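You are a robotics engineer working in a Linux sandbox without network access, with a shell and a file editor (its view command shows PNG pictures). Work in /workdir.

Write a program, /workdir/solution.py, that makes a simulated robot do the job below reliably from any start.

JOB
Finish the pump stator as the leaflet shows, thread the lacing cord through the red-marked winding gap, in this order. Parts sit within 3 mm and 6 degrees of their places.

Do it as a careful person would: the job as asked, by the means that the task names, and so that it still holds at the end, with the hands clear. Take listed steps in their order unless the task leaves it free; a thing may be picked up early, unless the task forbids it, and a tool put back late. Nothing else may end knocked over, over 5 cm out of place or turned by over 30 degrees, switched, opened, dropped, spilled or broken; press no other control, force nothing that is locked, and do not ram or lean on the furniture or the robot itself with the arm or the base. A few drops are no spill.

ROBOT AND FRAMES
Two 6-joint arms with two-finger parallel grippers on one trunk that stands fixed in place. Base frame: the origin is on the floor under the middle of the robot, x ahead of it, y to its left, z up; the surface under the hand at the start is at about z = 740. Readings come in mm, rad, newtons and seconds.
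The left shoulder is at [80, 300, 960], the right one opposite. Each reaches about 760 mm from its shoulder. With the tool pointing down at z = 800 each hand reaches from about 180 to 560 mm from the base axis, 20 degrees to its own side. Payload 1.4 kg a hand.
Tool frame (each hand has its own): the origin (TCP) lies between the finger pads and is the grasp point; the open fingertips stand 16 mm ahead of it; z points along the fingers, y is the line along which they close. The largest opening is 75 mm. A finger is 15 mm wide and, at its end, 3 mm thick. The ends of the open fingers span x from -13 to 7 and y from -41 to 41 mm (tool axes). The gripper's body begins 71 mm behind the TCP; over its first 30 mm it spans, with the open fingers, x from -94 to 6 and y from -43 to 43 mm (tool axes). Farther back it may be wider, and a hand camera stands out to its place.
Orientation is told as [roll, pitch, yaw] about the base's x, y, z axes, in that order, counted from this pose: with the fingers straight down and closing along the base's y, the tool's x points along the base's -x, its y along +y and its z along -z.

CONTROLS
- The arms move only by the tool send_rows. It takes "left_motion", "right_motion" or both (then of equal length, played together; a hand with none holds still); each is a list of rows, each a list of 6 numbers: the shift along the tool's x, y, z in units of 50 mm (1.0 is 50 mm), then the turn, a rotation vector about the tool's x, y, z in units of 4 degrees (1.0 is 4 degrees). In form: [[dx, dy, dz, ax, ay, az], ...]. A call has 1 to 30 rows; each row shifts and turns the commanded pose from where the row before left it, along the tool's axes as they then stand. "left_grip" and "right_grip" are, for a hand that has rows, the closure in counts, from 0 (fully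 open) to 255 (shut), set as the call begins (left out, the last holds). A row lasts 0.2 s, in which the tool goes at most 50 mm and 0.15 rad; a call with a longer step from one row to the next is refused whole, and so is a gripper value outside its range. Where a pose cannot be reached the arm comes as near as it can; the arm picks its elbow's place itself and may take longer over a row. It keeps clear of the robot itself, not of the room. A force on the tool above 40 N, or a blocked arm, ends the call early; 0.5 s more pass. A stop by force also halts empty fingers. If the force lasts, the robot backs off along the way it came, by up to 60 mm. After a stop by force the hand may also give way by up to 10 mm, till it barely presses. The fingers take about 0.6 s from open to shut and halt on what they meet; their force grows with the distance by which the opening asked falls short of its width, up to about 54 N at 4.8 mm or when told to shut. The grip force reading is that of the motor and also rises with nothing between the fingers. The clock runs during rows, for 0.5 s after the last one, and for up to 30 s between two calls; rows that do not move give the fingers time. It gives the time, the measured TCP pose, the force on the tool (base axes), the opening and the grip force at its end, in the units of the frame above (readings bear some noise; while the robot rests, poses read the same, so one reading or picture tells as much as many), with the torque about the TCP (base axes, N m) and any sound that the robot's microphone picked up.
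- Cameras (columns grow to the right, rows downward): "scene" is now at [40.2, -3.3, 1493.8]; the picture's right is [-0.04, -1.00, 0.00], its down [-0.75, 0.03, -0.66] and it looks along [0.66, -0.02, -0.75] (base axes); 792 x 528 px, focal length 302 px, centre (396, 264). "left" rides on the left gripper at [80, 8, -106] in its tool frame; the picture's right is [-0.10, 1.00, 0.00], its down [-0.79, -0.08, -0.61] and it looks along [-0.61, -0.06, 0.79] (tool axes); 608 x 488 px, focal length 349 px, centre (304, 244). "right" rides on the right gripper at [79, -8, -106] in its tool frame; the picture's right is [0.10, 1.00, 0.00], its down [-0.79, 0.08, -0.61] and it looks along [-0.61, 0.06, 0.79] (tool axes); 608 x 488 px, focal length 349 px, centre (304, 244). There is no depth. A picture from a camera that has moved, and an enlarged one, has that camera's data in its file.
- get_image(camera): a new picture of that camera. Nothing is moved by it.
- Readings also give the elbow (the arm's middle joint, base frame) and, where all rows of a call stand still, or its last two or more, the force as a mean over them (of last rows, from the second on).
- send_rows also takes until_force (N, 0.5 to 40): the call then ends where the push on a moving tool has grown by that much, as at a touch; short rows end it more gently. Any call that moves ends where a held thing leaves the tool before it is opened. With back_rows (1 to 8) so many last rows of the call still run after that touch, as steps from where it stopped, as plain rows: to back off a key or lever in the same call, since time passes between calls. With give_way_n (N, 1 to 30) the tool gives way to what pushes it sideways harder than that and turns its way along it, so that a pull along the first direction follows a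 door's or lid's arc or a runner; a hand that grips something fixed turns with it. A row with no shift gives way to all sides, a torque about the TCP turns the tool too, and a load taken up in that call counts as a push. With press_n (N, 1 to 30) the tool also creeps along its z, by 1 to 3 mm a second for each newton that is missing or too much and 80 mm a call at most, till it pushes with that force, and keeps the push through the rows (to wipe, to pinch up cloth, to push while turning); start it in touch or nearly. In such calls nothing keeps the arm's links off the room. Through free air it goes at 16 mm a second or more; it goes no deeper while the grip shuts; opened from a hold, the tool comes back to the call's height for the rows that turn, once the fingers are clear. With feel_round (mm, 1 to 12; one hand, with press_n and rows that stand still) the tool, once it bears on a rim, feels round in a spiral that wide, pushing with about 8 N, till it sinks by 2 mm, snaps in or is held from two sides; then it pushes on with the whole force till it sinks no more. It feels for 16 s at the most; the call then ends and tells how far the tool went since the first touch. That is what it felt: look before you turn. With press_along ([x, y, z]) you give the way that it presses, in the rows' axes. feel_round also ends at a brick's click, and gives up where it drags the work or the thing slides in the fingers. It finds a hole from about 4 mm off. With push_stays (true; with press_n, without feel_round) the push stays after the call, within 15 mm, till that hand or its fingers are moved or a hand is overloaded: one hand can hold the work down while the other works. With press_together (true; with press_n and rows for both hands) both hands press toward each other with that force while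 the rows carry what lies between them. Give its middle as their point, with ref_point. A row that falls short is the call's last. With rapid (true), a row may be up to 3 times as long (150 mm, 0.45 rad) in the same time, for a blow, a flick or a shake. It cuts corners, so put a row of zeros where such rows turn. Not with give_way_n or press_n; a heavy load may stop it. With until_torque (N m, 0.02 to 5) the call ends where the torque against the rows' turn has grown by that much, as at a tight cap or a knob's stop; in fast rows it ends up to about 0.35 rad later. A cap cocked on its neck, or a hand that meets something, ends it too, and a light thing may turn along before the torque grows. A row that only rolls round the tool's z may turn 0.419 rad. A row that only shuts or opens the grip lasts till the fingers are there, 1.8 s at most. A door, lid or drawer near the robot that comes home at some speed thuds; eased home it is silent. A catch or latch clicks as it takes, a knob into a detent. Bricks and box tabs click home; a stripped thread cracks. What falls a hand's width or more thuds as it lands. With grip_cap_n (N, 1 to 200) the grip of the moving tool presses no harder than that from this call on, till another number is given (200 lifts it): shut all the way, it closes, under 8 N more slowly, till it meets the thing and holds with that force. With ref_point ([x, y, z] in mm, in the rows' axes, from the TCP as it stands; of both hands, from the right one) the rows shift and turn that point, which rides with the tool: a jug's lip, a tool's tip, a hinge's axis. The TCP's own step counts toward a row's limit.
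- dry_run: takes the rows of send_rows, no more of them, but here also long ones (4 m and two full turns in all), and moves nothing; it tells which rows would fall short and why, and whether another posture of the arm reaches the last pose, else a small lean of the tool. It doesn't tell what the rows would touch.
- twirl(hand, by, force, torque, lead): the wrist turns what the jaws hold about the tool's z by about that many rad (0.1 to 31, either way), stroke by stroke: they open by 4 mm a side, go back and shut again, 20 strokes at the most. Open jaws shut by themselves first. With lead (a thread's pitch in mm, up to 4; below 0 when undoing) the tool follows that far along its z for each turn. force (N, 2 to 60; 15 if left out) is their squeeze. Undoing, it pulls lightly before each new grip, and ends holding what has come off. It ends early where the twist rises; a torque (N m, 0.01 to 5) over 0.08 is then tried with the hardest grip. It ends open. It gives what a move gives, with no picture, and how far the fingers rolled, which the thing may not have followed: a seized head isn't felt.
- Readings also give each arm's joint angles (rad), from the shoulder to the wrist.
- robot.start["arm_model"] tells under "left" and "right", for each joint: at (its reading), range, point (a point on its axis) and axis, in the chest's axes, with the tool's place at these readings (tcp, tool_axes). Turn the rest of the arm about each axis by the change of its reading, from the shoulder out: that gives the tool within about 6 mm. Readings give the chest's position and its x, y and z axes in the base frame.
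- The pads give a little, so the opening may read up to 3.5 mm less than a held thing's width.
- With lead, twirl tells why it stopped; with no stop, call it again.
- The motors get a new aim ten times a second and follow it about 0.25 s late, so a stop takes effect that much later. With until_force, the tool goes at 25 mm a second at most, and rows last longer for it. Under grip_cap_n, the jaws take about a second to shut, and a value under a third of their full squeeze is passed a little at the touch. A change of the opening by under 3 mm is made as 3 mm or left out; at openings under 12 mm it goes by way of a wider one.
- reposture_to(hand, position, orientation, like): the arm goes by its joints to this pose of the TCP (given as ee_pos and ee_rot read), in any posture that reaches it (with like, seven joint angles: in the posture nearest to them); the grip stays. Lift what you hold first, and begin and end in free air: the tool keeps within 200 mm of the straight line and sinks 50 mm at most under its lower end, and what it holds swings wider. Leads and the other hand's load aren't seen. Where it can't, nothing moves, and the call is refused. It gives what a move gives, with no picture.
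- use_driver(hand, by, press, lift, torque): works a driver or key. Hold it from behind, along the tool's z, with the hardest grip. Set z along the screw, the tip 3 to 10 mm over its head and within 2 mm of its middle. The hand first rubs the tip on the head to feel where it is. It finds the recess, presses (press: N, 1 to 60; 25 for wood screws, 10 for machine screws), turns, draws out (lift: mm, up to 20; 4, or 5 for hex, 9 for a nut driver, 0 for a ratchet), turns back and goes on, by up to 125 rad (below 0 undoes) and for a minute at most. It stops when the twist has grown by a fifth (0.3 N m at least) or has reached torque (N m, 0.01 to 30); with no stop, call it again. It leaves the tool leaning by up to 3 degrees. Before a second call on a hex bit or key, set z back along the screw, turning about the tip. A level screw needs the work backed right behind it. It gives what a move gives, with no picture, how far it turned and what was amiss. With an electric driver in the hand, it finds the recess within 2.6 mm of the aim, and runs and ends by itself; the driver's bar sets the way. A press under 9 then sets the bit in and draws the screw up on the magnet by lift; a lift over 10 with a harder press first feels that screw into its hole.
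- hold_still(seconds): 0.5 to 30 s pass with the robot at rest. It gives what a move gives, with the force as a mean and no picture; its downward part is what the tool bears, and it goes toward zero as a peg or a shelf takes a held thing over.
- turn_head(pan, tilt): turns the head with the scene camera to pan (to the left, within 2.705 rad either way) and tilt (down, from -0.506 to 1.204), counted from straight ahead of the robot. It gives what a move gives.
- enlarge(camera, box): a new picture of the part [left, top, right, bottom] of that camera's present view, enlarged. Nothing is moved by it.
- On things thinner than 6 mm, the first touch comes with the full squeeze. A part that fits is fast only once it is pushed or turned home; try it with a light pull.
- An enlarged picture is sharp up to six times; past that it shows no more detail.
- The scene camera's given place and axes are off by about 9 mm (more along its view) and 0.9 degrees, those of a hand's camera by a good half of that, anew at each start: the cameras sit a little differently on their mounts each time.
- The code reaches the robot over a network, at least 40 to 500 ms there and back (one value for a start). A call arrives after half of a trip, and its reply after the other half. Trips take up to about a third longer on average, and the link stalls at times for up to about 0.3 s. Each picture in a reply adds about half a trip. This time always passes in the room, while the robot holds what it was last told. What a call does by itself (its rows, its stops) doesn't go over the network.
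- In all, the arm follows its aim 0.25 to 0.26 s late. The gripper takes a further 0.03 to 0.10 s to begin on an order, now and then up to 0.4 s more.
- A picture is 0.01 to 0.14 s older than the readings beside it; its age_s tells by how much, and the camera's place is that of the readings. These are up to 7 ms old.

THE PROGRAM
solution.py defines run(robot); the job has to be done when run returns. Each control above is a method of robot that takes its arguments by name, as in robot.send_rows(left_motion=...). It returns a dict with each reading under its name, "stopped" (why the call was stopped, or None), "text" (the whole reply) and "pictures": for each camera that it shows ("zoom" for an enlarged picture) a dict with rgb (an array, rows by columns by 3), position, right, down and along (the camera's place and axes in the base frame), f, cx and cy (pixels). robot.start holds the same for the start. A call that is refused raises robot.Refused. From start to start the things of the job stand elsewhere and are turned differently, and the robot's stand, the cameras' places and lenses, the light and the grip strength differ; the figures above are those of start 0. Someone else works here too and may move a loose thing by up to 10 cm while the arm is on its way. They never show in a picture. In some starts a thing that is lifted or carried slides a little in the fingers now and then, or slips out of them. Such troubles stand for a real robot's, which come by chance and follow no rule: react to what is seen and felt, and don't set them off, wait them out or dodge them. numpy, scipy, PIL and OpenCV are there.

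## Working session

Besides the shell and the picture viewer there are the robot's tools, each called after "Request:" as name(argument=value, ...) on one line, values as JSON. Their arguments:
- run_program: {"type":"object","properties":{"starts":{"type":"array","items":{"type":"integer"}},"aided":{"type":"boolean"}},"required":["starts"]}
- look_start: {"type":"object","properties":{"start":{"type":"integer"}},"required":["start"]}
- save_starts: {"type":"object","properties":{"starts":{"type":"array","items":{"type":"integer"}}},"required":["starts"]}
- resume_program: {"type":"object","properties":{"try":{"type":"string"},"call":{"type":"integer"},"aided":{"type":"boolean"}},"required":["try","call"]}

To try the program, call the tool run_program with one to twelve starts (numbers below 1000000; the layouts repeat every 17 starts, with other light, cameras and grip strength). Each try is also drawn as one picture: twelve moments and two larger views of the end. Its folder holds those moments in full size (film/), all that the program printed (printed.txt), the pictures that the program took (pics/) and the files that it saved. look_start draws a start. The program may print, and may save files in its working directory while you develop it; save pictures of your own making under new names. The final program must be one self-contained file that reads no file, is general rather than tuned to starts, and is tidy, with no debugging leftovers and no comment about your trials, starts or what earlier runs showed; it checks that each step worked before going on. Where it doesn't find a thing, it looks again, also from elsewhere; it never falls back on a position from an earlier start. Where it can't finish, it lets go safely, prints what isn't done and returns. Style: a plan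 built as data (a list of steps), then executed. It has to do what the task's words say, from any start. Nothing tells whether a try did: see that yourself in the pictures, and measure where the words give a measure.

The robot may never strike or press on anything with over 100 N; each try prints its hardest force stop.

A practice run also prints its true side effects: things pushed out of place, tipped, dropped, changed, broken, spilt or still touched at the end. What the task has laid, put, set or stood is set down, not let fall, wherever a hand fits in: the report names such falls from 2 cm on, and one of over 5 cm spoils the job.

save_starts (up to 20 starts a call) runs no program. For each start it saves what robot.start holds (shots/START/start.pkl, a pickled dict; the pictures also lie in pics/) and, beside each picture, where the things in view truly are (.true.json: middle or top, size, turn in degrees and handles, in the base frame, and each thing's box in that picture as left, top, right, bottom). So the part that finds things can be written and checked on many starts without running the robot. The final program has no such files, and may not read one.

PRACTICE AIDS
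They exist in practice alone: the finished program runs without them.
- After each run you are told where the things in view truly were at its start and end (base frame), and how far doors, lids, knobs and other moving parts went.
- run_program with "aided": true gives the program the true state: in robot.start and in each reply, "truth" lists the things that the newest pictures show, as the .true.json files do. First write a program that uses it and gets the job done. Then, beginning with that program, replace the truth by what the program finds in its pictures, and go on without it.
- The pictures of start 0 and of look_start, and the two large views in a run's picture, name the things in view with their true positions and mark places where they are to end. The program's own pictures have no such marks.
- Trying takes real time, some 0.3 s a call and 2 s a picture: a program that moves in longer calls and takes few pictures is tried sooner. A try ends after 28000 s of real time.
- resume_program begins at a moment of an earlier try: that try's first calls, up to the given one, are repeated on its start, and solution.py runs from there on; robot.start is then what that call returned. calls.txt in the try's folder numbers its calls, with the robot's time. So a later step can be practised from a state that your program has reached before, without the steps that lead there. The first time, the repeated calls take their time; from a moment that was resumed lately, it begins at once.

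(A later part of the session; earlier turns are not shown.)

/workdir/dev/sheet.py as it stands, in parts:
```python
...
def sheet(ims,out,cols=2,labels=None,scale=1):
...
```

```bash
cd /workdir; cat dev/geom.py dev/vision.py dev/shapes.py
```

```text
import cv2
import numpy as np
from scipy.spatial.transform import Rotation

# ---------------------------------------------------------------- geometry

X, Y, Z = np.eye(3)
POINTING_DOWN = np.diag([-1.0, 1.0, -1.0])


def rot(vector):
    return cv2.Rodrigues(np.asarray(vector, float))[0]


def rotvec(R):
    return Rotation.from_matrix(R).as_rotvec()


def pose(R=np.eye(3), p=(0, 0, 0)):
    T = np.eye(4)
    T[:3, :3], T[:3, 3] = R, p
    return T


def shift(*p):
    return pose(p=np.ravel(p))


def turn(axis, degrees):
    return pose(rot(np.asarray(axis) * np.radians(degrees)))


def inv(T):
    return pose(T[:3, :3].T, -T[:3, :3].T @ T[:3, 3])


def apply(T, points):
    return np.asarray(points, float) @ T[:3, :3].T + T[:3, 3]


def unit(v):
    return v / np.maximum(np.linalg.norm(v, axis=-1, keepdims=True), 1e-9)


def nudged(T, twist):
    """T shifted by twist[:3] and turned about its own origin by twist[3:], in the outer axes."""
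    return pose(rot(twist[3:]) @ T[:3, :3], T[:3, 3] + twist[:3])


def twist_to(A, B):
    return np.r_[B[:3, 3] - A[:3, 3], rotvec(B[:3, :3] @ A[:3, :3].T)]


def apart(A, B):
    """Distance (mm) and angle (degrees) between two poses."""
    twist = twist_to(A, B)
    return np.linalg.norm(twist[:3]), np.degrees(np.linalg.norm(twist[3:]))


def tool_axes(heading, tilt):
    """The tool leaning from straight down by tilt toward heading (degrees), closing level."""
    return turn(Z, heading) @ turn(Y, -tilt) @ pose(POINTING_DOWN)


def station(angle, radius=0.0, z=0.0):
    """A frame on the stator: x points outward, y along the circle, z up."""
    return turn(Z, angle) @ shift(radius, 0, z)


def spread(mm, degrees):
    return np.r_[np.ones(3) * mm, np.ones(3) * np.radians(degrees)]
from geom import *

# ---------------------------------------------------------------- fitting outlines to pictures

# A cue weighs the logarithms of red, green and blue so that the inside of an edge scores high.
DARK, DIM = (-0.6, -0.25, -0.15), (-1.6, -0.2, -0.2)
RED, BLUE, YELLOW = (1.3, -1.3, 0), (-0.8, 0, 0.8), (0, 1.0, -1.0)
GREEN, COPPER, WHITE, EITHER = (-1.5, 1.5, 0), (0.8, 0, -0.8), (-0.6, 0, 0.8), (0, 0, 0)


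class View:
    """A picture with its camera's pose (x right, y down, z along)."""

    def __init__(self, picture, T=None):
        self.rgb = np.asarray(picture["rgb"])
        self.log = np.log(self.rgb.astype(np.float32) + 12)
        self.f, self.centre = picture["f"], np.array([picture["cx"], picture["cy"]]) - 0.5
        axes = np.column_stack([picture[k] for k in ("right", "down", "along")])
        self.told = pose(Rotation.from_matrix(axes).as_matrix(), picture["position"])
        self.T = self.told if T is None else T
        self.size = np.array(self.rgb.shape[1::-1])
        self.near = np.full(self.rgb.shape[:2], np.inf, np.float32)

    def project(self, points):
        local = apply(inv(self.T), points)
        depth = np.maximum(local[..., 2], 1.0)
        return self.centre + self.f * local[..., :2] / depth[..., None], depth

    def ray(self, pixel):
        xy = (np.asarray(pixel, float) - self.centre) / self.f
        return unit(np.concatenate([xy, np.ones_like(xy[..., :1])], -1) @ self.T[:3, :3].T)

    def at_height(self, pixel, z):
        ray, eye = self.ray(pixel), self.T[:3, 3]
        return eye + ray * ((z - eye[2]) / ray[..., 2])[..., None]

    def outline(self, points, grow=0.0):
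        pixels, depth = self.project(points)
        mask = np.zeros(self.rgb.shape[:2], np.uint8)
        hull = cv2.convexHull(np.clip(pixels, -2e4, 2e4).round().astype(np.int32))
        cv2.fillConvexPoly(mask, hull, 1)
        if grow:
            cv2.polylines(mask, [hull], True, 1, max(1, int(2 * grow * self.f / depth.mean())))
        return mask > 0

    def hide(self, points, grow, depth=0.0):
        """Whatever lies beyond depth behind the hull of these points counts as unseen."""
        mask = self.outline(points, grow)
        self.near[mask] = np.minimum(self.near[mask], depth)

    def shows(self, points, border=4):
        pixels, depth = self.project(points)
        inside = ((pixels > border) & (pixels < self.size - 1 - border)).all(-1) & (depth > 20)
        column, row = np.clip(pixels, 0, self.size - 1).astype(int).T
        return inside & (depth < self.near[row, column])


def sample(image, pixels):
    flat = pixels.reshape(-1, pixels.shape[-2], 2).astype(np.float32)
    values = cv2.remap(image, flat, None, cv2.INTER_LINEAR, borderMode=cv2.BORDER_REPLICATE)
    return values.reshape(pixels.shape[:-1] + image.shape[2:])


def edge(a, b, outward, cue, step=1.5):
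    """Rows of point, direction, outward direction and cue along a straight edge."""
    a, b = np.asarray(a, float), np.asarray(b, float)
    count = max(1, int(np.linalg.norm(b - a) / step))
    points = a + (b - a) * ((np.arange(count) + 0.5) / count)[:, None]
    return np.hstack([points, np.tile(np.r_[unit(b - a), outward, cue], (count, 1))])


def arc(radius, z, outward, cue, step, span=(0, 360), centre=(0, 0)):
    """The same along a level arc; outward is given as (radial, upward)."""
    count = max(1, int(np.radians(span[1] - span[0]) * radius / step))
    angles = np.radians(span[0] + (span[1] - span[0]) * (np.arange(count) + 0.5) / count)
    radial = np.c_[np.cos(angles), np.sin(angles), np.zeros(count)]
    return np.hstack([radial * radius + np.r_[centre, z], np.cross(Z, radial),
                      radial * outward[0] + Z * outward[1], np.tile(cue, (count, 1))])


def moved(T, edges):
    R = T[:3, :3]
    return np.hstack([apply(T, edges[:, :3]), edges[:, 3:6] @ R.T, edges[:, 6:9] @ R.T, edges[:, 9:]])


def flanks(eye, centre, radius, low, high, cue, step=1.5):
    """The two contour lines of an upright cylinder."""
    toward = np.r_[eye[:2] - centre[:2], 0]
    lean = radius / np.linalg.norm(toward)
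    rows = []
    for side in (-1, 1):
        normal = unit(toward) * lean + side * np.cross(Z, unit(toward)) * np.sqrt(max(1 - lean ** 2, 0))
        foot = np.r_[centre[:2], 0] + normal * radius
        rows.append(edge(foot + Z * low, foot + Z * high, normal, cue, step))
    return np.vstack(rows)


def image_edges(view, edges):
    """Pixels of edge points and their outward unit normals in the picture."""
    pixels, depth = view.project(edges[:, :3])
    along = unit(view.project(edges[:, :3] + 0.1 * edges[:, 3:6])[0] - pixels)
    normals = np.c_[along[:, 1], -along[:, 0]]
    outward = view.project(edges[:, :3] + 0.1 * edges[:, 6:9])[0] - pixels
    return pixels, normals * np.where((normals * outward).sum(1) < 0, -1, 1)[:, None], depth


def contrast(difference, cues):
    """How well a step in colour (inside less outside) suits each edge's cue, from 0 to 1."""
    signed = np.einsum("n...c,nc->n...", difference, cues)
    unsigned = np.abs(difference).mean(-1)
    free = ~cues.any(1).reshape((-1,) + (1,) * (signed.ndim - 1))
    strength = np.maximum(np.where(free, unsigned, signed), 0)
    return strength / (strength + 0.25)


def seek_edges(view, edges, reach):
    """For each edge point, the offset (pixels) to the likeliest step within reach, and its strength."""
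    pixels, normals, _ = image_edges(view, edges)
    pitch = max(0.5, reach / 12)
    half = int(np.ceil(reach / pitch)) + 4
    offsets = np.arange(-half, half + 1) * pitch
    along = np.c_[normals[:, 1], -normals[:, 0]]
    lines = pixels[:, None] + normals[:, None] * offsets[:, None]
    profile = sum(sample(view.log, lines + along[:, None] * k) for k in (-2, -1, 0, 1, 2)) / 5
    inner = 2 * profile[:, 2:-4] + 2 * profile[:, 1:-5] + profile[:, :-6]
    outer = 2 * profile[:, 4:-2] + 2 * profile[:, 5:-1] + profile[:, 6:]
    steps, offsets = contrast((inner - outer) / 5, edges[:, 9:]), offsets[4:-4]
    before, here, after = steps[:, :-2], steps[:, 1:-1], steps[:, 2:]
    merit = here * (here >= before) * (here > after) * np.exp(-0.5 * (offsets / (0.6 * reach)) ** 2)
    rows, best = np.arange(len(edges)), merit.argmax(1)
    a, b, c = before[rows, best], here[rows, best], after[rows, best]
    fine = 0.5 * (a - c) / np.minimum(a - 2 * b + c, -1e-6)
    return offsets[best] + np.clip(fine, -0.5, 0.5) * pitch, np.where(merit[rows, best] > 0, b, 0)


def seen_edges(shape, T, view):
    """The edges of a shape at pose T that the view shows, in the shape's frame."""
    edges = shape.edges(apply(inv(T), view.T[:3, 3]))
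    return edges[view.shows(apply(T, edges[:, :3]))]


class Fit:
    """A fitted pose, the share of its edges that were found, their number and its covariance."""

    def __init__(self, T, share=0.0, count=0, covariance=None):
        self.T, self.share, self.count, self.covariance = T, share, count, covariance


def refine(shape, views, T, doubt, reaches=(10, 6, 4, 2.5, 2), prior=None):
    """Pull the shape's edges onto the pictures' edges; doubt tells how far it may stray from prior."""
    prior = T if prior is None else prior
    stiffness = np.diag(1 / doubt ** 2) if doubt.ndim == 1 else np.linalg.inv(doubt)
    result = Fit(T)
    for reach in reaches:
        matches = []
        for view in views:
            local = seen_edges(shape, T, view)
            if len(local) >= 4:
                edges = moved(T, local)
                pixels, normals, _ = image_edges(view, edges)
                offsets, strength = seek_edges(view, edges, reach)
                matches.append((view, local[:, :3], normals, (pixels * normals).sum(1) + offsets, strength))
        if not matches:
            return result
        strength = np.concatenate([match[4] for match in matches])
        for scale in (reach, reach / 2, reach / 3, max(reach / 5, 0.5)):
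            rows, misses = [], []
            for view, local, normals, found, _ in matches:
                points = apply(T, local)
                pixels, depth = view.project(points)
                lean = -(normals * (pixels - view.centre)).sum(1) / view.f
                push = (np.c_[normals, lean] @ view.T[:3, :3].T) * (view.f / depth)[:, None]
                rows.append(np.hstack([push, np.cross(points - T[:3, 3], push)]))
                misses.append(found - (pixels * normals).sum(1))
            rows, misses = np.vstack(rows), np.concatenate(misses)
            weights = np.where(strength > 0.15, strength, 0) / (1 + (misses / scale) ** 2) ** 2
            weights = weights / max(1.5, reach / 2) ** 2
            normal = rows.T @ (rows * weights[:, None]) + stiffness
            T = nudged(T, np.linalg.solve(normal, rows.T @ (misses * weights) + stiffness @ twist_to(T, prior)))
        good = (strength > 0.2) & (np.abs(misses) < 1.2)
        result = Fit(T, good.mean(), int(good.sum()), np.linalg.inv(normal))
    return result


def slide(shape, view, T, reach, blur=1.5):
    """Shift the shape across the picture, by up to reach pixels, to where its edges suit best."""
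    edges = seen_edges(shape, T, view)
    if len(edges) < 8:
        return 0.0, T
    edges = moved(T, edges[::len(edges) // 250 + 1])
    pixels, normals, depth = image_edges(view, edges)
    smooth = cv2.GaussianBlur(view.log, (0, 0), blur * 0.7)
    steps = np.arange(-reach, reach + 1, blur * 1.3)
    shifts = np.stack(np.meshgrid(steps, steps), -1).reshape(-1, 2)
    spots, across = pixels[:, None] + shifts, normals[:, None] * blur * 1.2
    suits = contrast(sample(smooth, spots - across) - sample(smooth, spots + across), edges[:, 9:])
    score = suits.mean(0) * (1 - 0.15 * (shifts ** 2).sum(1) / reach ** 2)
    best = score.argmax()
    middle = pixels.mean(0)
    way = (view.ray(middle + shifts[best]) - view.ray(middle)) * depth.mean()
    return score[best], shift(way) @ T


def locate(shape, views, T, doubt, tries=1, keep=3):
    """Find the shape near pose T: slide several guesses over the first view and refine the best."""
    view = views[0]
    deviation = doubt if doubt.ndim == 1 else np.sqrt(np.diag(doubt))
    scale = view.f / np.linalg.norm(T[:3, 3] - view.T[:3, 3])
    reach = float(np.clip(2.5 * deviation[:3].max() * scale, 6, 150))
    blur = max(1.5, reach / 26)
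    sight = unit(T[:3, 3] - view.T[:3, 3])
    chance = np.random.default_rng(len(views) + tries)
    guesses = [T]
    for _ in range(tries - 1):
        twist = chance.multivariate_normal(np.zeros(6), np.diag(doubt ** 2) if doubt.ndim == 1 else doubt)
        guesses.append(nudged(T, np.r_[sight * (twist[:3] @ sight), twist[3:]]))
    slid = sorted((slide(shape, view, guess, reach, blur) for guess in guesses), key=lambda s: -s[0])
    reaches = (5 * blur, 3.5 * blur, 2.5 * blur, 4, 2.5, 2)
    fits = [refine(shape, views, guess, doubt, reaches, T) for _, guess in slid[:keep]]
    return max(fits, key=lambda fit: fit.share)
from vision import *

# ---------------------------------------------------------------- the stator and its parts

BENCH = 740.0


class Stator:
    """Its frame has the origin in the middle of the stack's top and x toward the open slots."""

    HEIGHT = 95.0
    PITCH = 22.5
    BORE, TOOTH, OUTSIDE, STACK = 40.9, 6.23, 75.0, 50.0
    RING = (50.0, 70.0, 16.0, 31.0)
    SLOT, WEDGE_TOP = 44.4, 11.0
    GROOVE = 60.0
    LEAD, COLLAR_TOP, LEAD_TOP, COLLAR, WIRE = 66.0, 39.0, 93.0, 4.0, 1.5
    LEADS = {"blue": 112.5, "yellow": 90.0, "red": 67.5}
    OPEN_SLOTS = (-56.25, -33.75, -11.25, 11.25, 33.75, 56.25)
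    POCKETS = (22.5, -22.5, -67.5)
    TIES = (45, 0, -45, -90, 135, 157.5, 180, -157.5)
    GAP = -135.0
    CUFF = (47.0, 61.0, 6.1, 1.25)
    MARK = (4.47, 16.5, 62.0)
    PLATE = (93.0, -87.0)
    TIE = (1.8, 49.0, 71.0, 32.0)

    def __init__(self):
        self.sleeved = set()
        self.wedged = {a for a in np.arange(-168.75, 180, self.PITCH) if a not in self.OPEN_SLOTS}

    def solid(self, points):
        x, y, z = np.moveaxis(points, -1, 0)
        radius, angle = np.hypot(x, y), np.degrees(np.arctan2(y, x))
        beside = np.abs(np.radians(angle % self.PITCH - self.PITCH / 2)) * radius
        inner, outer, low, high = self.RING
        stack = (z < -0.3) & (radius > self.BORE + 0.8) & (radius < self.OUTSIDE - 0.4)
        ring = ((radius - (inner + outer) / 2) / 10.8) ** 4 + ((z - (low + high) / 2) / 8.3) ** 4 < 1
        legs = (z > 0) & (z < high - 5) & (radius > 48.5) & (radius < 61) & (beside < 4.3 + np.maximum(z - 8, 0) / 2)
        slot = np.floor(angle / self.PITCH) * self.PITCH + self.PITCH / 2
        wedges = (z < self.WEDGE_TOP - 0.4) & (np.abs(radius - self.SLOT) < 1.2) & (beside < 4.2)
        return stack | ring | legs | (wedges & np.isin(slot, list(self.wedged)))

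    def features(self, eye):
        def facing(T, sign):
            return sign * apply(inv(T), eye)[0] > 0.3 * np.linalg.norm(eye[:2] - T[:2, 3])

        for angle in np.arange(0, 360, self.PITCH):
            T, w = station(angle, self.BORE), self.TOOTH
            if facing(T, -1):
                yield "tooth top", moved(T, edge((0, 1 - w, 0), (0, w - 1, 0), Z, DARK, 1.2))
                for side in (-1, 1):
                    yield "tooth side", moved(T, edge((0, side * w, -1), (0, side * w, -25), side * Y, DIM, 2))
        for angle in self.wedged:
            T = station(angle, self.SLOT)
            yield "wedge", moved(T, box_edges(apply(inv(T), eye), (1.5, 4.5), 2, self.WEDGE_TOP, RED, foot=False))
        for colour, angle in self.LEADS.items():
            centre = station(angle, self.LEAD)[:3, 3]
            cue = {"blue": BLUE, "yellow": (-1.0, 1.4, -0.3), "red": (0.4, -1.4, 1.0)}[colour]
            yield "collar", flanks(eye, centre, self.COLLAR, self.COLLAR_TOP - 7, self.COLLAR_TOP - 1, cue, 0.7)
            if colour not in self.sleeved:
                yield "lead", flanks(eye, centre, self.WIRE, self.COLLAR_TOP + 3, self.LEAD_TOP - 2, EITHER, 2.5)
                away = unit(np.r_[centre[:2] - eye[:2], 0]) * np.sign(eye[2] - self.LEAD_TOP)
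                top, across = centre + Z * self.LEAD_TOP + away * 0.8, np.cross(Z, away) * 0.5
                yield "lead top", edge(top - across, top + across, Z + away, EITHER, 0.2)
        half, drop, start = self.MARK
        for radius, sign in ((self.OUTSIDE + 0.1, 1), (self.BORE - 0.1, -1)):
            T = station(self.GAP, radius)
            if facing(T, sign):
                for side in (-1, 1):
                    yield f"mark{sign}", moved(T, edge((0, side * half, -1), (0, side * half, 1 - drop), side * Y, RED, 1))
                yield f"mark foot{sign}", moved(T, edge((0, 1 - half, -drop), (0, half - 1, -drop), -Z, RED, 0.4))
        if eye[2] > 15:
            T = station(self.GAP)
            yield "mark end", moved(T, edge((start, 1 - half, 0), (start, half - 1, 0), -X, RED, 0.6))
            for side in (-1, 1):
                yield "mark top", moved(T, edge((start + 1, side * half, 0), (74, side * half, 0), side * Y, RED, 1))
            rim = arc(self.OUTSIDE, 0, (1, 0), EITHER, 3)
            yield "rim", rim[(unit(eye - rim[:, :3]) * rim[:, 6:9]).sum(1) < 0]
        for angle in self.TIES:
            T = station(angle)
            half, inner, outer, top = self.TIE
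            sight = unit(apply(inv(T), eye) - (60, 0, top))
            for side in (-1, 1):
                if sight[2] > 0.3 and abs(sight[1]) < 1.2 * sight[2]:
                    yield f"tie top {angle} {side}", moved(T, edge((56, side * half, top), (64, side * half, top), side * Y, WHITE, 1.2))
                for radius, sign in ((inner, -1), (outer, 1)):
                    if sign * sight[0] > 0.6:
                        yield f"tie{sign} {angle} {side}", moved(T, edge((radius, side * half, 20), (radius, side * half, 27), side * Y, WHITE, 1.2))
        if np.hypot(*eye[:2]) > self.OUTSIDE + 5:
            yield "stack", flanks(eye, np.zeros(3), self.OUTSIDE, -25, -1, EITHER, 1.5)

    def edges(self, eye):
        return self.unhidden(np.vstack([rows for _, rows in self.features(eye)]), eye)

    def unhidden(self, rows, eye):
        rays = unit(eye - rows[:, :3])
        endwise = np.abs((rays * rows[:, 3:6]).sum(1)) > 0.94
        return rows[~self.hides(rows[:, :3], eye) & ~endwise]

    def hides(self, points, eye):
        steps = np.r_[np.arange(2, 30, 1.0), np.arange(30, 170, 3.0)]
        span = np.linalg.norm(eye - points, axis=1)
        inside = self.solid(points[:, None] + unit(eye - points)[:, None] * steps[:, None])
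        return (inside & (steps < span[:, None])).any(1)


def box_edges(eye, half, low, high, cue, foot=True, trim=0.8, step=1.5):
    """The contour of an upright box."""
    lows, highs = np.r_[-half[0], -half[1], low], np.r_[half[0], half[1], high]
    rows = []
    for along in range(3):
        i, j = (along + 1) % 3, (along + 2) % 3
        for si in (-1, 1):
            for sj in (-1, 1):
                corner = np.where(np.eye(3)[i] * si + np.eye(3)[j] * sj > 0, highs, lows)
                on_foot = along != 2 and corner[2] == low
                if ((eye[i] - corner[i]) * si > 0) != ((eye[j] - corner[j]) * sj > 0) and (foot or not on_foot):
                    a, b = corner.copy(), corner.copy()
                    a[along], b[along] = lows[along] + trim, highs[along] - trim
                    rows.append(edge(a, b, np.eye(3)[i] * si + np.eye(3)[j] * sj, cue, step))
    return np.vstack(rows) if rows else np.zeros((0, 12))
```

```bash
cd /workdir; cat dev/kin.py dev/xl.py dev/reach.py dev/dbg.py dev/sheet.py dev/py solution.py
```

```text
import numpy as np
from scipy.spatial.transform import Rotation
DOWN = np.diag([-1.0, 1.0, -1.0])
def rot(v): return Rotation.from_rotvec(np.asarray(v,float)).as_matrix()
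def rotvec(R): return Rotation.from_matrix(R).as_rotvec()
def pose(R,p):
    T=np.eye(4); T[:3,:3]=R; T[:3,3]=p; return T
def inv(T): return pose(T[:3,:3].T,-T[:3,:3].T@T[:3,3])
def from_rpy(e): return Rotation.from_euler('xyz',e).as_matrix()@DOWN
def tool_R(yaw,tilt):
    return rot([0,0,np.radians(yaw)])@rot([0,-np.radians(tilt),0])@DOWN
J=[0,1,3,4,5,6]
class Chain:
    def __init__(s,model,chest):
        s.q0=np.array(model['at'])[J]; s.pt=np.array(model['point'])[J]+chest
        s.ax=np.array(model['axis'])[J]; s.ax/=np.linalg.norm(s.ax,axis=1)[:,None]
        s.lim=np.array(model['range'])[J]
        R=Rotation.from_matrix(np.array(model['tool_axes']).T).as_matrix()
        s.T0=pose(R,np.array(model['tcp'])+chest)
    def fk(s,q,jac=False):
        T=np.eye(4); P=[];A=[]
        for i in range(6):
            P.append(T[:3,:3]@s.pt[i]+T[:3,3]); A.append(T[:3,:3]@s.ax[i])
            R=rot(s.ax[i]*(q[i]-s.q0[i])); T=T@pose(R,s.pt[i]-R@s.pt[i])
        T=T@s.T0
        if jac:
            P=np.array(P);A=np.array(A)
            return T,np.vstack([np.cross(A,T[:3,3]-P).T,A.T])
        return T
    def ik(s,T,q,n=60):
        q=np.array(q,float); W=np.array([1,1,1,200,200,200.])
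        for _ in range(n):
            F,Jm=s.fk(q,True)
            e=np.r_[T[:3,3]-F[:3,3],rotvec(T[:3,:3]@F[:3,:3].T)]*W
            if np.linalg.norm(e)<0.005: break
            Jm=Jm*W[:,None]
            dq=np.linalg.solve(Jm.T@Jm+np.eye(6)*(1+np.linalg.norm(e)*5),Jm.T@e)
            dq*=min(1,0.4/np.abs(dq).max())
            q=np.clip(q+dq,s.lim[:,0],s.lim[:,1])
        return q,np.linalg.norm(e)
"""exploration helpers"""
import pickle,time,numpy as np
from kin import *
class X:
    def __init__(s,robot):
        s.r=robot; s.st=dict(robot.start); s.pics=[]
        m=robot.start.get('arm_model') or pickle.load(open('/workdir/shots/0/start.pkl','rb'))['arm_model']
        s.ch={h:Chain(m[h],np.array([0,0,960.])) for h in('left','right')}
        s.cmd={h:s.T(h) for h in s.ch}
    def T(s,h): return pose(from_rpy(s.st[h+'_ee_rot']),s.st[h+'_ee_pos'])
    def q(s,h): return np.array(s.st[h+'_joint angles'])[J]
    def rows(s,h,Ts):
        out=[];c=s.cmd[h]
        for T in Ts:
            D=inv(c)@T; out.append([*(D[:3,3]/50),*(rotvec(D[:3,:3])/np.radians(4))]); c=T
        return out
    def send(s,h,Ts,**k):
        for i in range(0,len(Ts),30):
            part=Ts[i:i+30]
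            r=s.r.send_rows(**{h+'_motion':s.rows(h,part)},**k); s.st.update(r); s.cmd[h]=part[-1]
            if r['stopped']:
                print('STOP',r['stopped']); s.cmd[h]=s.T(h); return r
        return r
    def joint_to(s,h,T,step=30,**k):
        ch=s.ch[h]; q0,_=ch.ik(s.cmd[h],s.q(h)); q1,e=ch.ik(T,q0,150)
        if e>1: print('unreachable',h,T[:3,3],e); return None
        n=2
        while True:
            Ts=[ch.fk(q0+(q1-q0)*(i/n)) for i in range(n+1)]
            if all(np.linalg.norm(a[:3,3]-b[:3,3])<step and np.linalg.norm(rotvec(a[:3,:3].T@b[:3,:3]))<0.12 for a,b in zip(Ts,Ts[1:])): break
            n+=1
        return s.send(h,Ts[1:],**k)
    def line_to(s,h,T,step=20,**k):
        A=s.cmd[h]; w=rotvec(A[:3,:3].T@T[:3,:3]); d=T[:3,3]-A[:3,3]
        n=int(max(np.linalg.norm(d)/step,np.linalg.norm(w)/0.1))+1
        return s.send(h,[pose(A[:3,:3]@rot(w*i/n),A[:3,3]+d*i/n) for i in range(1,n+1)],**k)
    def grip(s,h,c,**k):
        r=s.r.send_rows(**{h+'_motion':[[0]*6],h+'_grip':c},**k); s.st.update(r); return r
    def keep(s,p,cam,tag):
        d=dict(p); d.update(cam=cam,tag=tag,state={k:v for k,v in s.st.items() if k not in('pictures','text','arm_model')})
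        s.pics.append(d); return d
    def pic(s,cam,tag=''):
        r=s.r.get_image(camera=cam); s.st.update({k:v for k,v in r.items() if k=='truth'}); return s.keep(r['pictures'][cam],cam,tag)
    def zoom(s,cam,box,tag=''):
        r=s.r.enlarge(camera=cam,box=[float(b) for b in box]); return s.keep(r['pictures']['zoom'],cam,tag)
    def zoom_at(s,base,P,z,tag=''):
        u=proj(base,P); H,W=base['rgb'].shape[:2]; w,h=W/z,H/z
        x=np.clip(u[0]-w/2,0,W-w); y=np.clip(u[1]-h/2,0,H-h)
        return s.zoom(base['cam'],[x,y,x+w,y+h],tag)
    def save(s): pickle.dump(s.pics,open('pics.pkl','wb'))
def proj(p,P):
    d=np.asarray(P,float)-p['position']; z=d@p['along']
    return np.stack([p['cx']+p['f']*(d@p['right'])/z,p['cy']+p['f']*(d@p['down'])/z],-1)
CAM={'left':np.array([80,8,-106.]),'right':np.array([79,-8,-106.])}
def cam_pose(h,c,yaw,tilt):
    R=tool_R(yaw,tilt); return pose(R,np.array(c,float)-R@CAM[h])
import numpy as np
from kin import *
L1,L2=264.0,252.2
def aik(h,T):
    """analytic; returns (extension margin mm, joint margin rad, q)"""
    sg=1 if h=='left' else -1
    R,p=T[:3,:3],T[:3,3]
    W=p-R@np.array([43.5,0,166.7])-np.array([60,300*sg,960])
    az=np.arctan2(W[1],W[0]); Rl=rot([0,0,-az])@R
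    z=Rl[:,2]
    pit=np.arctan2(z[0],-z[2])  # forward tilt of link5
    side=np.arcsin(np.clip(z[1],-1,1))
    r=np.hypot(W[0],W[1])-20-73.8*np.sin(pit); zz=W[2]+73.8*np.cos(pit)
    d=np.hypot(r,zz); ext=L1+L2-d
    B=(rot([0,-pit,0])@rot([side,0,0])@DOWN).T@Rl
    roll=np.arctan2(B[1,0],B[0,0])
    c=np.clip((d*d-L1*L1-L2*L2)/(2*L1*L2),-1,1); el=np.arccos(c)
    a1=np.arctan2(r,zz)-np.arctan2(L2*np.sin(el),L1+L2*np.cos(el))
    fore=a1+el
    q4=el+0.240; q5=np.pi-pit-fore-0.240
    return ext,np.array([az,a1,q4,q5,side,roll])
def ok(h,T,m=4):
    e,q=aik(h,T)
    return e>m and abs(q[3])<1.5 and abs(q[4])<1.5 and abs(q[5])<2.03 and q[1]<2.0 and q[2]<3.0
def rng(h,ps,yaw):
    g=[t for t in range(-60,100,2) if all(ok(h,pose(tool_R(yaw,t),p)) for p in ps)]
    return f'{g[0]}..{g[-1]}' if g else '-'
if __name__=='__main__':
    print(aik('left',pose(tool_R(0,0),[398.9,302.2,882.6])))
    for S in [(600,50),(600,0),(600,-50),(550,100),(550,-50),(500,150)]:
        print('=====',S)
        for k in range(6):
            p=[(S[0]-54,S[1]+135+36*k,z) for z in(802,830)]
            print('rack',k,'L',{y:rng('left',p,y) for y in(0,-90,90)},'R',{y:rng('right',p,y) for y in(0,-90,90)})
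        for f in(-56.25,-33.75,-11.25,11.25,33.75,56.25):
            p=[(S[0]+44*np.cos(np.radians(f)),S[1]+44*np.sin(np.radians(f)),z) for z in(865,897)]
            print('slot',f,'L',{y:rng('left',p,f+y) for y in(0,-90,90)},'R',{y:rng('right',p,f+y) for y in(0,-90,90)})
from shapes import *
from sheet import sheet
import pickle
np.set_printoptions(precision=2,suppress=True,linewidth=160)
def overlay(view,items,flip=True,gain=1.0):
    im=np.clip(view.rgb.astype(np.float32)*gain,0,255).astype(np.uint8).copy()
    for shape,T in items:
        e=seen_edges(shape,T,view)
        if len(e)==0: continue
        e=moved(T,e); px,n,_=image_edges(view,e); off,st=seek_edges(view,e,2.5)
        for p,o,s in zip(px,off,st):
            c=(0,255,0) if s>0.2 and abs(o)<1.2 else (255,0,255)
            cv2.circle(im,(int(round(p[0])),int(round(p[1]))),1,c,-1)
    return im[::-1,::-1] if flip else im
import sys,pickle,cv2,numpy as np
def sheet(ims,out,cols=2,labels=None,scale=1):
    H=max(i.shape[0] for i in ims); W=max(i.shape[1] for i in ims)
    rows=(len(ims)+cols-1)//cols; m=np.zeros((rows*H,cols*W,3),np.uint8)
    for k,i in enumerate(ims):
        i=np.ascontiguousarray(i).copy()
        if labels: cv2.putText(i,str(labels[k]),(4,18),0,0.6,(255,255,0),2)
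        m[k//cols*H:k//cols*H+i.shape[0],k%cols*W:k%cols*W+i.shape[1]]=i
    if scale!=1: m=cv2.resize(m,None,fx=scale,fy=scale,interpolation=cv2.INTER_AREA)
    cv2.imwrite(out,m[:,:,::-1])
if __name__=='__main__':
    P=pickle.load(open(sys.argv[1]+'/pics.pkl','rb'))
    if len(sys.argv)==2:
        for i,p in enumerate(P): print(i,p['cam'],p['tag'],p['rgb'].shape,p['f'])
    else:
        idx=[int(a) for a in sys.argv[2].split(',')]
        sheet([P[i]['rgb'] if P[i]['cam']=='scene' else P[i]['rgb'][::-1,::-1] for i in idx],'/tmp/s.png',int(sys.argv[3]) if len(sys.argv)>3 else 2,idx,float(sys.argv[4]) if len(sys.argv)>4 else 1)
#!/bin/bash
OMP_NUM_THREADS=1 PYTHONPATH=/workdir/dev:$PYTHONPATH exec python3 "$@"
import sys
sys.path.insert(0,'/workdir/dev')
from e4 import run
```

View /workdir/start0/pics/000_scene.png

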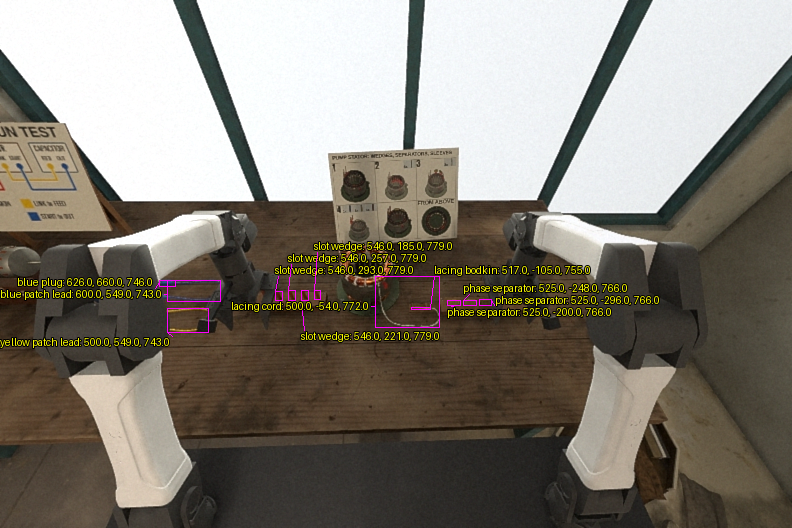

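```bash
cd /workdir; ls runs/007_start16 runs/007_start16/film shots/0 pics; cat dev/e4.py; python3 dev/sheet.py runs/007_start16; cat shots/0/pics/*scene*.true.json | head -c 3500
```

```text
pics:

runs/007_start16:
calls.txt
film
film.png
pics
pics.pkl
printed.txt
solution.py

runs/007_start16/film:
00_0s.png
01_5s.png
02_12s.png
03_12s.png
04_17s.png
05_22s.png
06_28s.png
07_34s.png
08_41s.png
09_41s.png
10_47s.png
11_49s.png

shots/0:
pics
start.pkl
from xl import *
def run(robot):
    x=X(robot); S=np.array([500,150,0.])
    def shots(h,tag,zs):
        x.send(h,[x.cmd[h]]*2)
        b=x.pic(h,tag)
        for P,z in zs: x.zoom_at(b,P,z,tag)
    def pol(r,a,z): return S+[r*np.cos(np.radians(a)),r*np.sin(np.radians(a)),z]
    x.joint_to('left',pose(tool_R(0,10),[400,300,990]))
    x.joint_to('left',pose(rot([-0.264,0.19,1.884])@DOWN,[430,300,990]))
    x.joint_to('left',pose(rot([-0.264,0.19,1.884])@DOWN,[492,198,970]))
    shots('left','top',[(pol(0,0,850),2)]+[(pol(55,a,850),4) for a in(22,-22,-67,90,-135)])
    x.joint_to('left',pose(rot([-0.264,0.19,1.884])@DOWN,[430,300,990]))
    x.joint_to('left',pose(tool_R(0,30),[400,300,990]))
    x.grip('left',225)
    for a,yaw,t in((-11.25,-11.25,50),(-33.75,-33.75,45),(33.75,-56.25,45)):
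        x.joint_to('left',pose(tool_R(yaw,t),pol(44,a,975)))
        x.line_to('left',pose(tool_R(yaw,t),pol(44,a,915)))
        shots('left',f'slot{a}',[(pol(20,a,850),1.6),(pol(44,a,845),3),(pol(44,a,838),6)])
        x.line_to('left',pose(tool_R(yaw,t),pol(44,a,975)))
    x.joint_to('left',pose(tool_R(0,30),[400,300,990]))
    x.joint_to('right',pose(tool_R(30,30),[400,-150,980]))
    for c,yaw,t in ((pol(200,-110,960),70,25),(pol(190,-135,870),45,45)):
        x.joint_to('right',cam_pose('right',c,yaw,t))
        shots('right','obs',[(pol(0,0,840),2),(pol(44,0,845),5),(pol(60,-135,845),5)])
    x.save()
0 left top (488, 608, 3) 349.4
1 left top (488, 608, 3) 698.7
2 left top (488, 608, 3) 1397.5
3 left top (488, 608, 3) 1397.5
4 left top (488, 608, 3) 1397.5
5 left top (488, 608, 3) 1397.5
6 left top (488, 608, 3) 1397.5
7 left slot-11.25 (488, 608, 3) 349.4
8 left slot-11.25 (488, 608, 3) 559.0
9 left slot-11.25 (488, 608, 3) 1047.9
10 left slot-11.25 (488, 608, 3) 2096.9
11 left slot-33.75 (488, 608, 3) 349.4
12 left slot-33.75 (488, 608, 3) 559.0
13 left slot-33.75 (488, 608, 3) 1047.9
14 left slot-33.75 (488, 608, 3) 2094.5
15 left slot33.75 (488, 608, 3) 349.4
16 left slot33.75 (488, 608, 3) 559.0
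17 left slot33.75 (488, 608, 3) 1047.9
18 left slot33.75 (488, 608, 3) 2096.9
19 right obs (488, 608, 3) 349.4
20 right obs (488, 608, 3) 698.7
21 right obs (488, 608, 3) 1746.9
22 right obs (488, 608, 3) 1746.9
23 right obs (488, 608, 3) 349.4
24 right obs (488, 608, 3) 698.7
25 right obs (488, 608, 3) 1746.9
26 right obs (488, 608, 3) 1746.9
{"time_s": 0.0, "things": [{"name": "slot wedge", "centre": [546.0, 365.0, 779.0], "size": [9.0, 3.0, 62.0], "yaw": -90.0, "tilt": 2, "foot_top_z": [748.0, 810.0]}, {"name": "slot wedge", "centre": [546.0, 329.0, 779.0], "size": [9.0, 3.0, 62.0], "yaw": -90.0, "tilt": 2, "foot_top_z": [748.0, 810.0]}, {"name": "slot wedge", "centre": [546.0, 293.0, 779.0], "size": [9.0, 3.0, 62.0], "yaw": -90.0, "tilt": 2, "foot_top_z": [748.0, 810.0], "box": [275, 291, 282, 300]}, {"name": "slot wedge", "centre": [546.0, 257.0, 779.0], "size": [9.0, 3.0, 62.0], "yaw": -90.0, "tilt": 2, "foot_top_z": [748.0, 810.0], "box": [288, 290, 295, 300]}, {"name": "slot wedge", "centre": [546.0, 221.0, 779.0], "size": [9.0, 3.0, 62.0], "yaw": -90.0, "tilt": 2, "foot_top_z": [748.0, 810.0], "box": [301, 290, 308, 300]}, {"name": "slot wedge", "centre": [546.0, 185.0, 779.0], "size": [9.0, 3.0, 62.0], "yaw": -90.0, "tilt": 2, "foot_top_z": [748.0, 810.0], "box": [314, 290, 320, 299]}, {"name": "phase separator", "centre": [525.0, -200.0, 766.0], "size": [34.0, 3.0, 28.0], "yaw": -90.0, "tilt": 0, "foot_top_z": [752.0, 780.0], "box": [447, 300, 460, 305]}, {"name": "phase separator", "centre": [525.0, -248.0, 766.0], "size": [34.0, 3.0, 28.0], "yaw": -90.0, "tilt": 0, "foot_top_z": [752.0, 780.0], "box": [463, 300, 476, 305]}, {"name": "phase separator", "centre": [525.0, -296.0, 766.0], "size": [34.0, 3.0, 28.0], "yaw": -90.0, "tilt": 0, "foot_top_z": [752.0,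 780.0], "box": [479, 299, 491, 305]}, {"name": "blue lead sleeve", "centre": [525.0, -345.0, 782.0], "size": [8.0, 8.0, 45.0], "yaw": -90.0, "tilt": 0, "foot_top_z": [760.0, 805.0]}, {"name": "lacing cord", "centre": [500.0, -54.0, 772.0], "corners": [[511.0, -155.0, 747.0], [551.0, 23.0, 862.0], [502.0, -5.0, 746.0], [471.0, -144.0, 741.0]], "top_z": 868.0, "box": [375, 276, 439, 327]}, {"name": "red-marked winding gap", "top": [554.0, 4.0, 843.0], "size": [13.0, 16.0], "yaw": -45.0}, {"name": "lacing bodkin", "centre": [517.0, -105.0, 755.0], "size": [58.0, 5.0, 3.0], "yaw": -91.0, "tilt": 0, "foot_top_z": [754.0, 757.0], "box": [411, 307, 430, 309]}, {"name": "yellow patch lead", "centre": [500.0, 549.0, 743.0], "corners": [[478.0, 490.0, 742.0], [522.0, 490.0, 742.0], [526.0, 631.0, 746.0], [474.0, 631.0, 746.0]], "top_z": 746.0, "box": [167, 308, 208, 332]}, {"name": "blue patch lead", "centre": [600.0, 549.0, 743.0], "corners": [[578.0, 490.0, 742.0], [622.0, 490.0, 742.0], [626.0, 631.0, 746.0], [574.0, 631.0, 746.0]], "top_z": 746.0, "box": [167, 280, 220, 301]}, {"name": "blue plug", "centre": [626.0, 660.0, 746.0], "size": [13.0, 13.0, 60.0], "yaw": 0.0, "tilt": 90, "foot_top_z": [740.0, 753.0], "box": [159, 280, 175, 286]}]}
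```

```bash
cd /workdir; python3 dev/sheet.py runs/007_start16 1,2,9,10 2; cp /tmp/s.png /tmp/a.png; python3 dev/sheet.py runs/005_start7; python3 dev/sheet.py runs/005_start7 7,8,13,14,15,16 2; cp /tmp/s.png /tmp/b.png; python3 dev/sheet.py runs/006_start0; ls runs/004_start7 runs/003_start7 runs/002_start0
```

```text
0 left mid (488, 608, 3) 349.4
1 left mid (488, 608, 3) 594.0
2 left mid (488, 608, 3) 1397.5
3 left mid (488, 608, 3) 2094.8
4 left mid (488, 608, 3) 1746.9
5 left mid (488, 608, 3) 1746.9
6 left rack (488, 608, 3) 349.4
7 left rack (488, 608, 3) 1047.9
8 left rack (488, 608, 3) 2096.9
9 right gap (488, 608, 3) 349.4
10 right gap (488, 608, 3) 698.7
11 right gap (488, 608, 3) 2096.9
12 right sep (488, 608, 3) 349.4
13 right sep (488, 608, 3) 1397.5
14 right sep (488, 608, 3) 1047.9
15 right slv (488, 608, 3) 349.4
16 right slv (488, 608, 3) 1047.9
17 scene s (528, 792, 3) 301.9
18 scene s (528, 792, 3) 1811.4
0 right side (488, 608, 3) 349.4
1 right side (488, 608, 3) 698.7
2 right side (488, 608, 3) 2094.8
3 right side (488, 608, 3) 1746.9
4 left closed (488, 608, 3) 349.4
5 left closed (488, 608, 3) 1397.5
6 right back (488, 608, 3) 349.4
7 right back (488, 608, 3) 698.7
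8 right front (488, 608, 3) 349.4
9 right front (488, 608, 3) 698.7
10 right front (488, 608, 3) 2094.8
11 right front (488, 608, 3) 2094.8
12 left 200 (488, 608, 3) 349.4
13 left 200 (488, 608, 3) 1397.5
runs/002_start0:
calls.txt
film
film.png
pics
printed.txt
solution.py

runs/003_start7:
pics

runs/004_start7:
calls.txt
film
film.png
pics
printed.txt
solution.py
```

View /tmp/a.png

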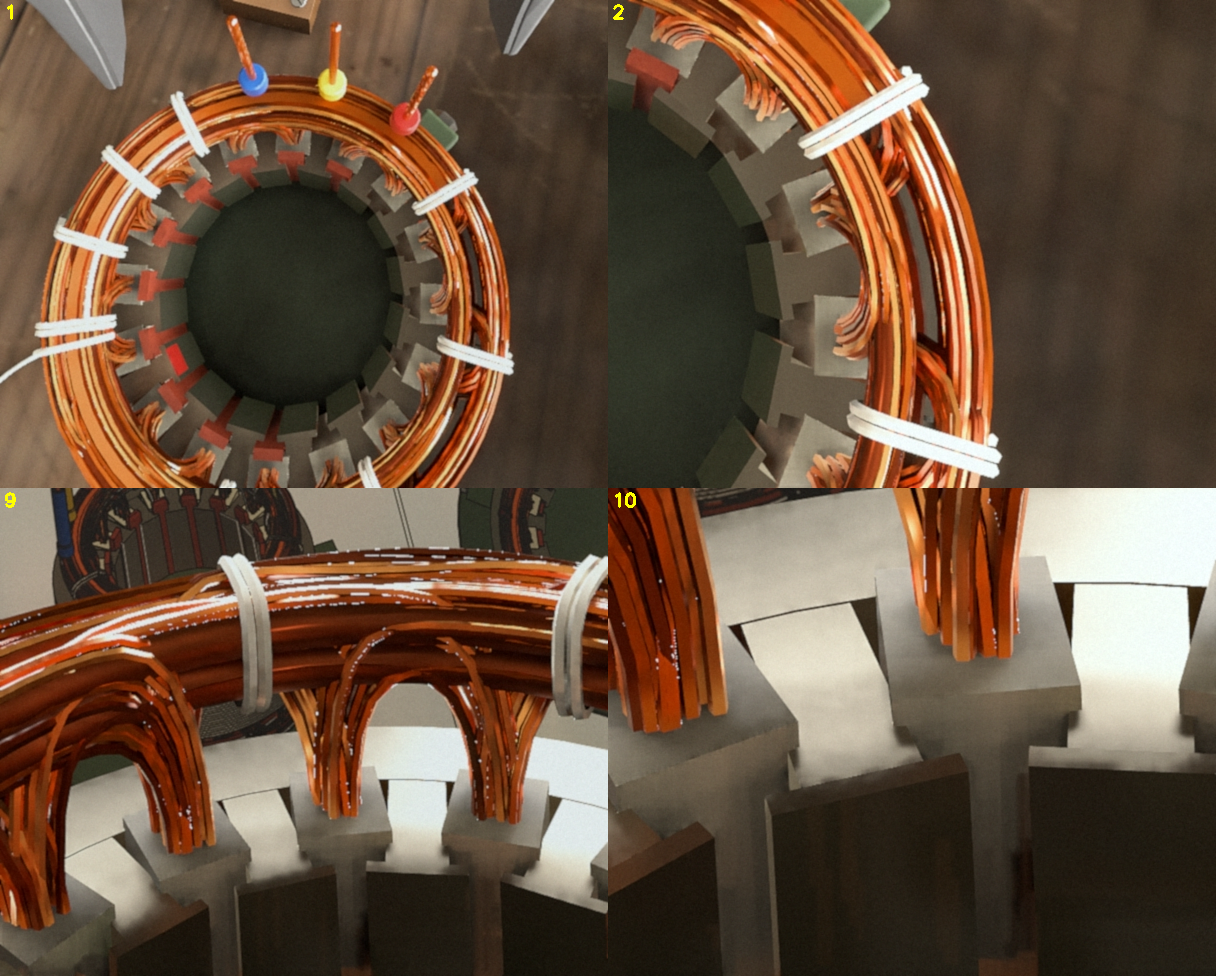

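View /tmp/b.png

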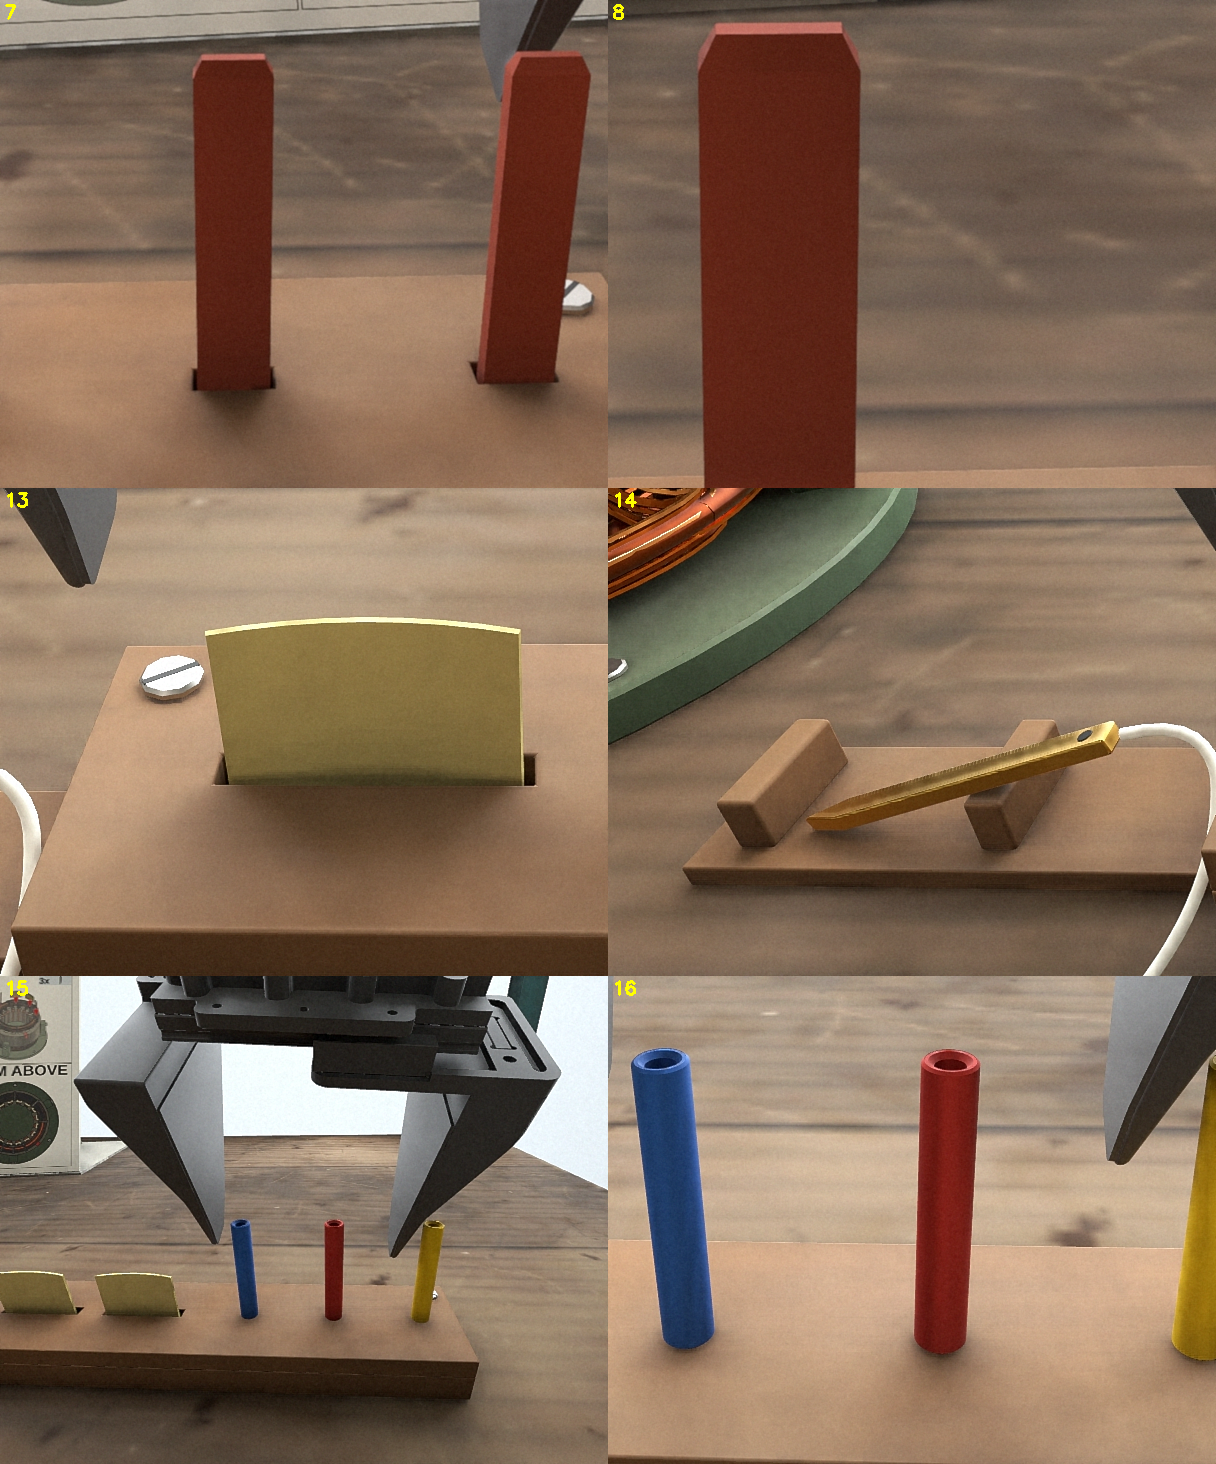

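```bash
cd /workdir; ls runs/004_start7/pics runs/003_start7/pics runs/002_start0/pics; cat dev/e1.py; cat runs/007_start16/calls.txt | head -20
```

```text
runs/002_start0/pics:
000_left.json
000_left.png
000_right.json
000_right.png
000_scene.json
000_scene.png
001_zoom.json
001_zoom.png
002_zoom.json
002_zoom.png
003_zoom.json
003_zoom.png
004_zoom.json
004_zoom.png
005_zoom.json
005_zoom.png
006_zoom.json
006_zoom.png
007_zoom.json
007_zoom.png
008_zoom.json
008_zoom.png

runs/003_start7/pics:
000_left.json
000_left.png
000_right.json
000_right.png
000_scene.json
000_scene.png

runs/004_start7/pics:
000_left.json
000_left.png
000_right.json
000_right.png
000_scene.json
000_scene.png
import time,pickle,os
def run(robot):
    print(os.getcwd(), os.path.exists('/workdir/dev/kin.py'))
    log=[]
    def go(rows,**k):
        t=time.time()
        r=robot.send_rows(left_motion=rows,**k)
        print(rows[0],len(rows),r['time'],r['left_ee_pos'],r['left_ee_rot'],r['left_joint angles'],r['left_wrist_force'],list(r.get('pictures',{}) or {}),round(time.time()-t,2))
        return r
    z=[0]*6
    r=go([z]); print(r['text']); print(r.keys())
    go([z]);go([z])
    go([[0,0,-0.5,0,0,0]]*2)
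    go([z]);go([z])
    for i in range(8): go([[0,0,-0.04,0,0,0]])
    for i in range(12): go([[0,0,0.04,0,0,0]])
    for i in range(6): go([[0,0.04,0,0,0,0]])
    for i in range(10): go([[0,-0.04,0,0,0,0]])
    r=robot.dry_run(left_motion=[[-1,0,0,0,0,0]]*4); print(r)
1 1.4 s send_rows
2 5.5 s send_rows
3 7.2 s send_rows
4 8.2 s send_rows
5 8.3 s get_image
6 8.6 s enlarge
7 8.8 s enlarge
8 9.2 s enlarge
9 9.4 s enlarge
10 9.6 s enlarge
11 9.8 s enlarge
12 11.5 s send_rows
13 15.8 s send_rows
14 17.2 s send_rows
15 19.5 s send_rows
16 20.7 s send_rows
17 21.7 s send_rows
18 21.9 s get_image
19 22.1 s enlarge
20 22.3 s enlarge
```

```bash
cd /workdir; cat > /tmp/m.py <<'E'
from sheet import sheet
import cv2,glob
ims=[cv2.imread(f)[:,:,::-1] for f in sorted(glob.glob('/workdir/runs/002_start0/pics/00[1-4]_zoom.png'))]
sheet(ims,'/tmp/s.png',2,list(range(1,9)))
E
dev/py /tmp/m.py
```

```text
(no output)
```

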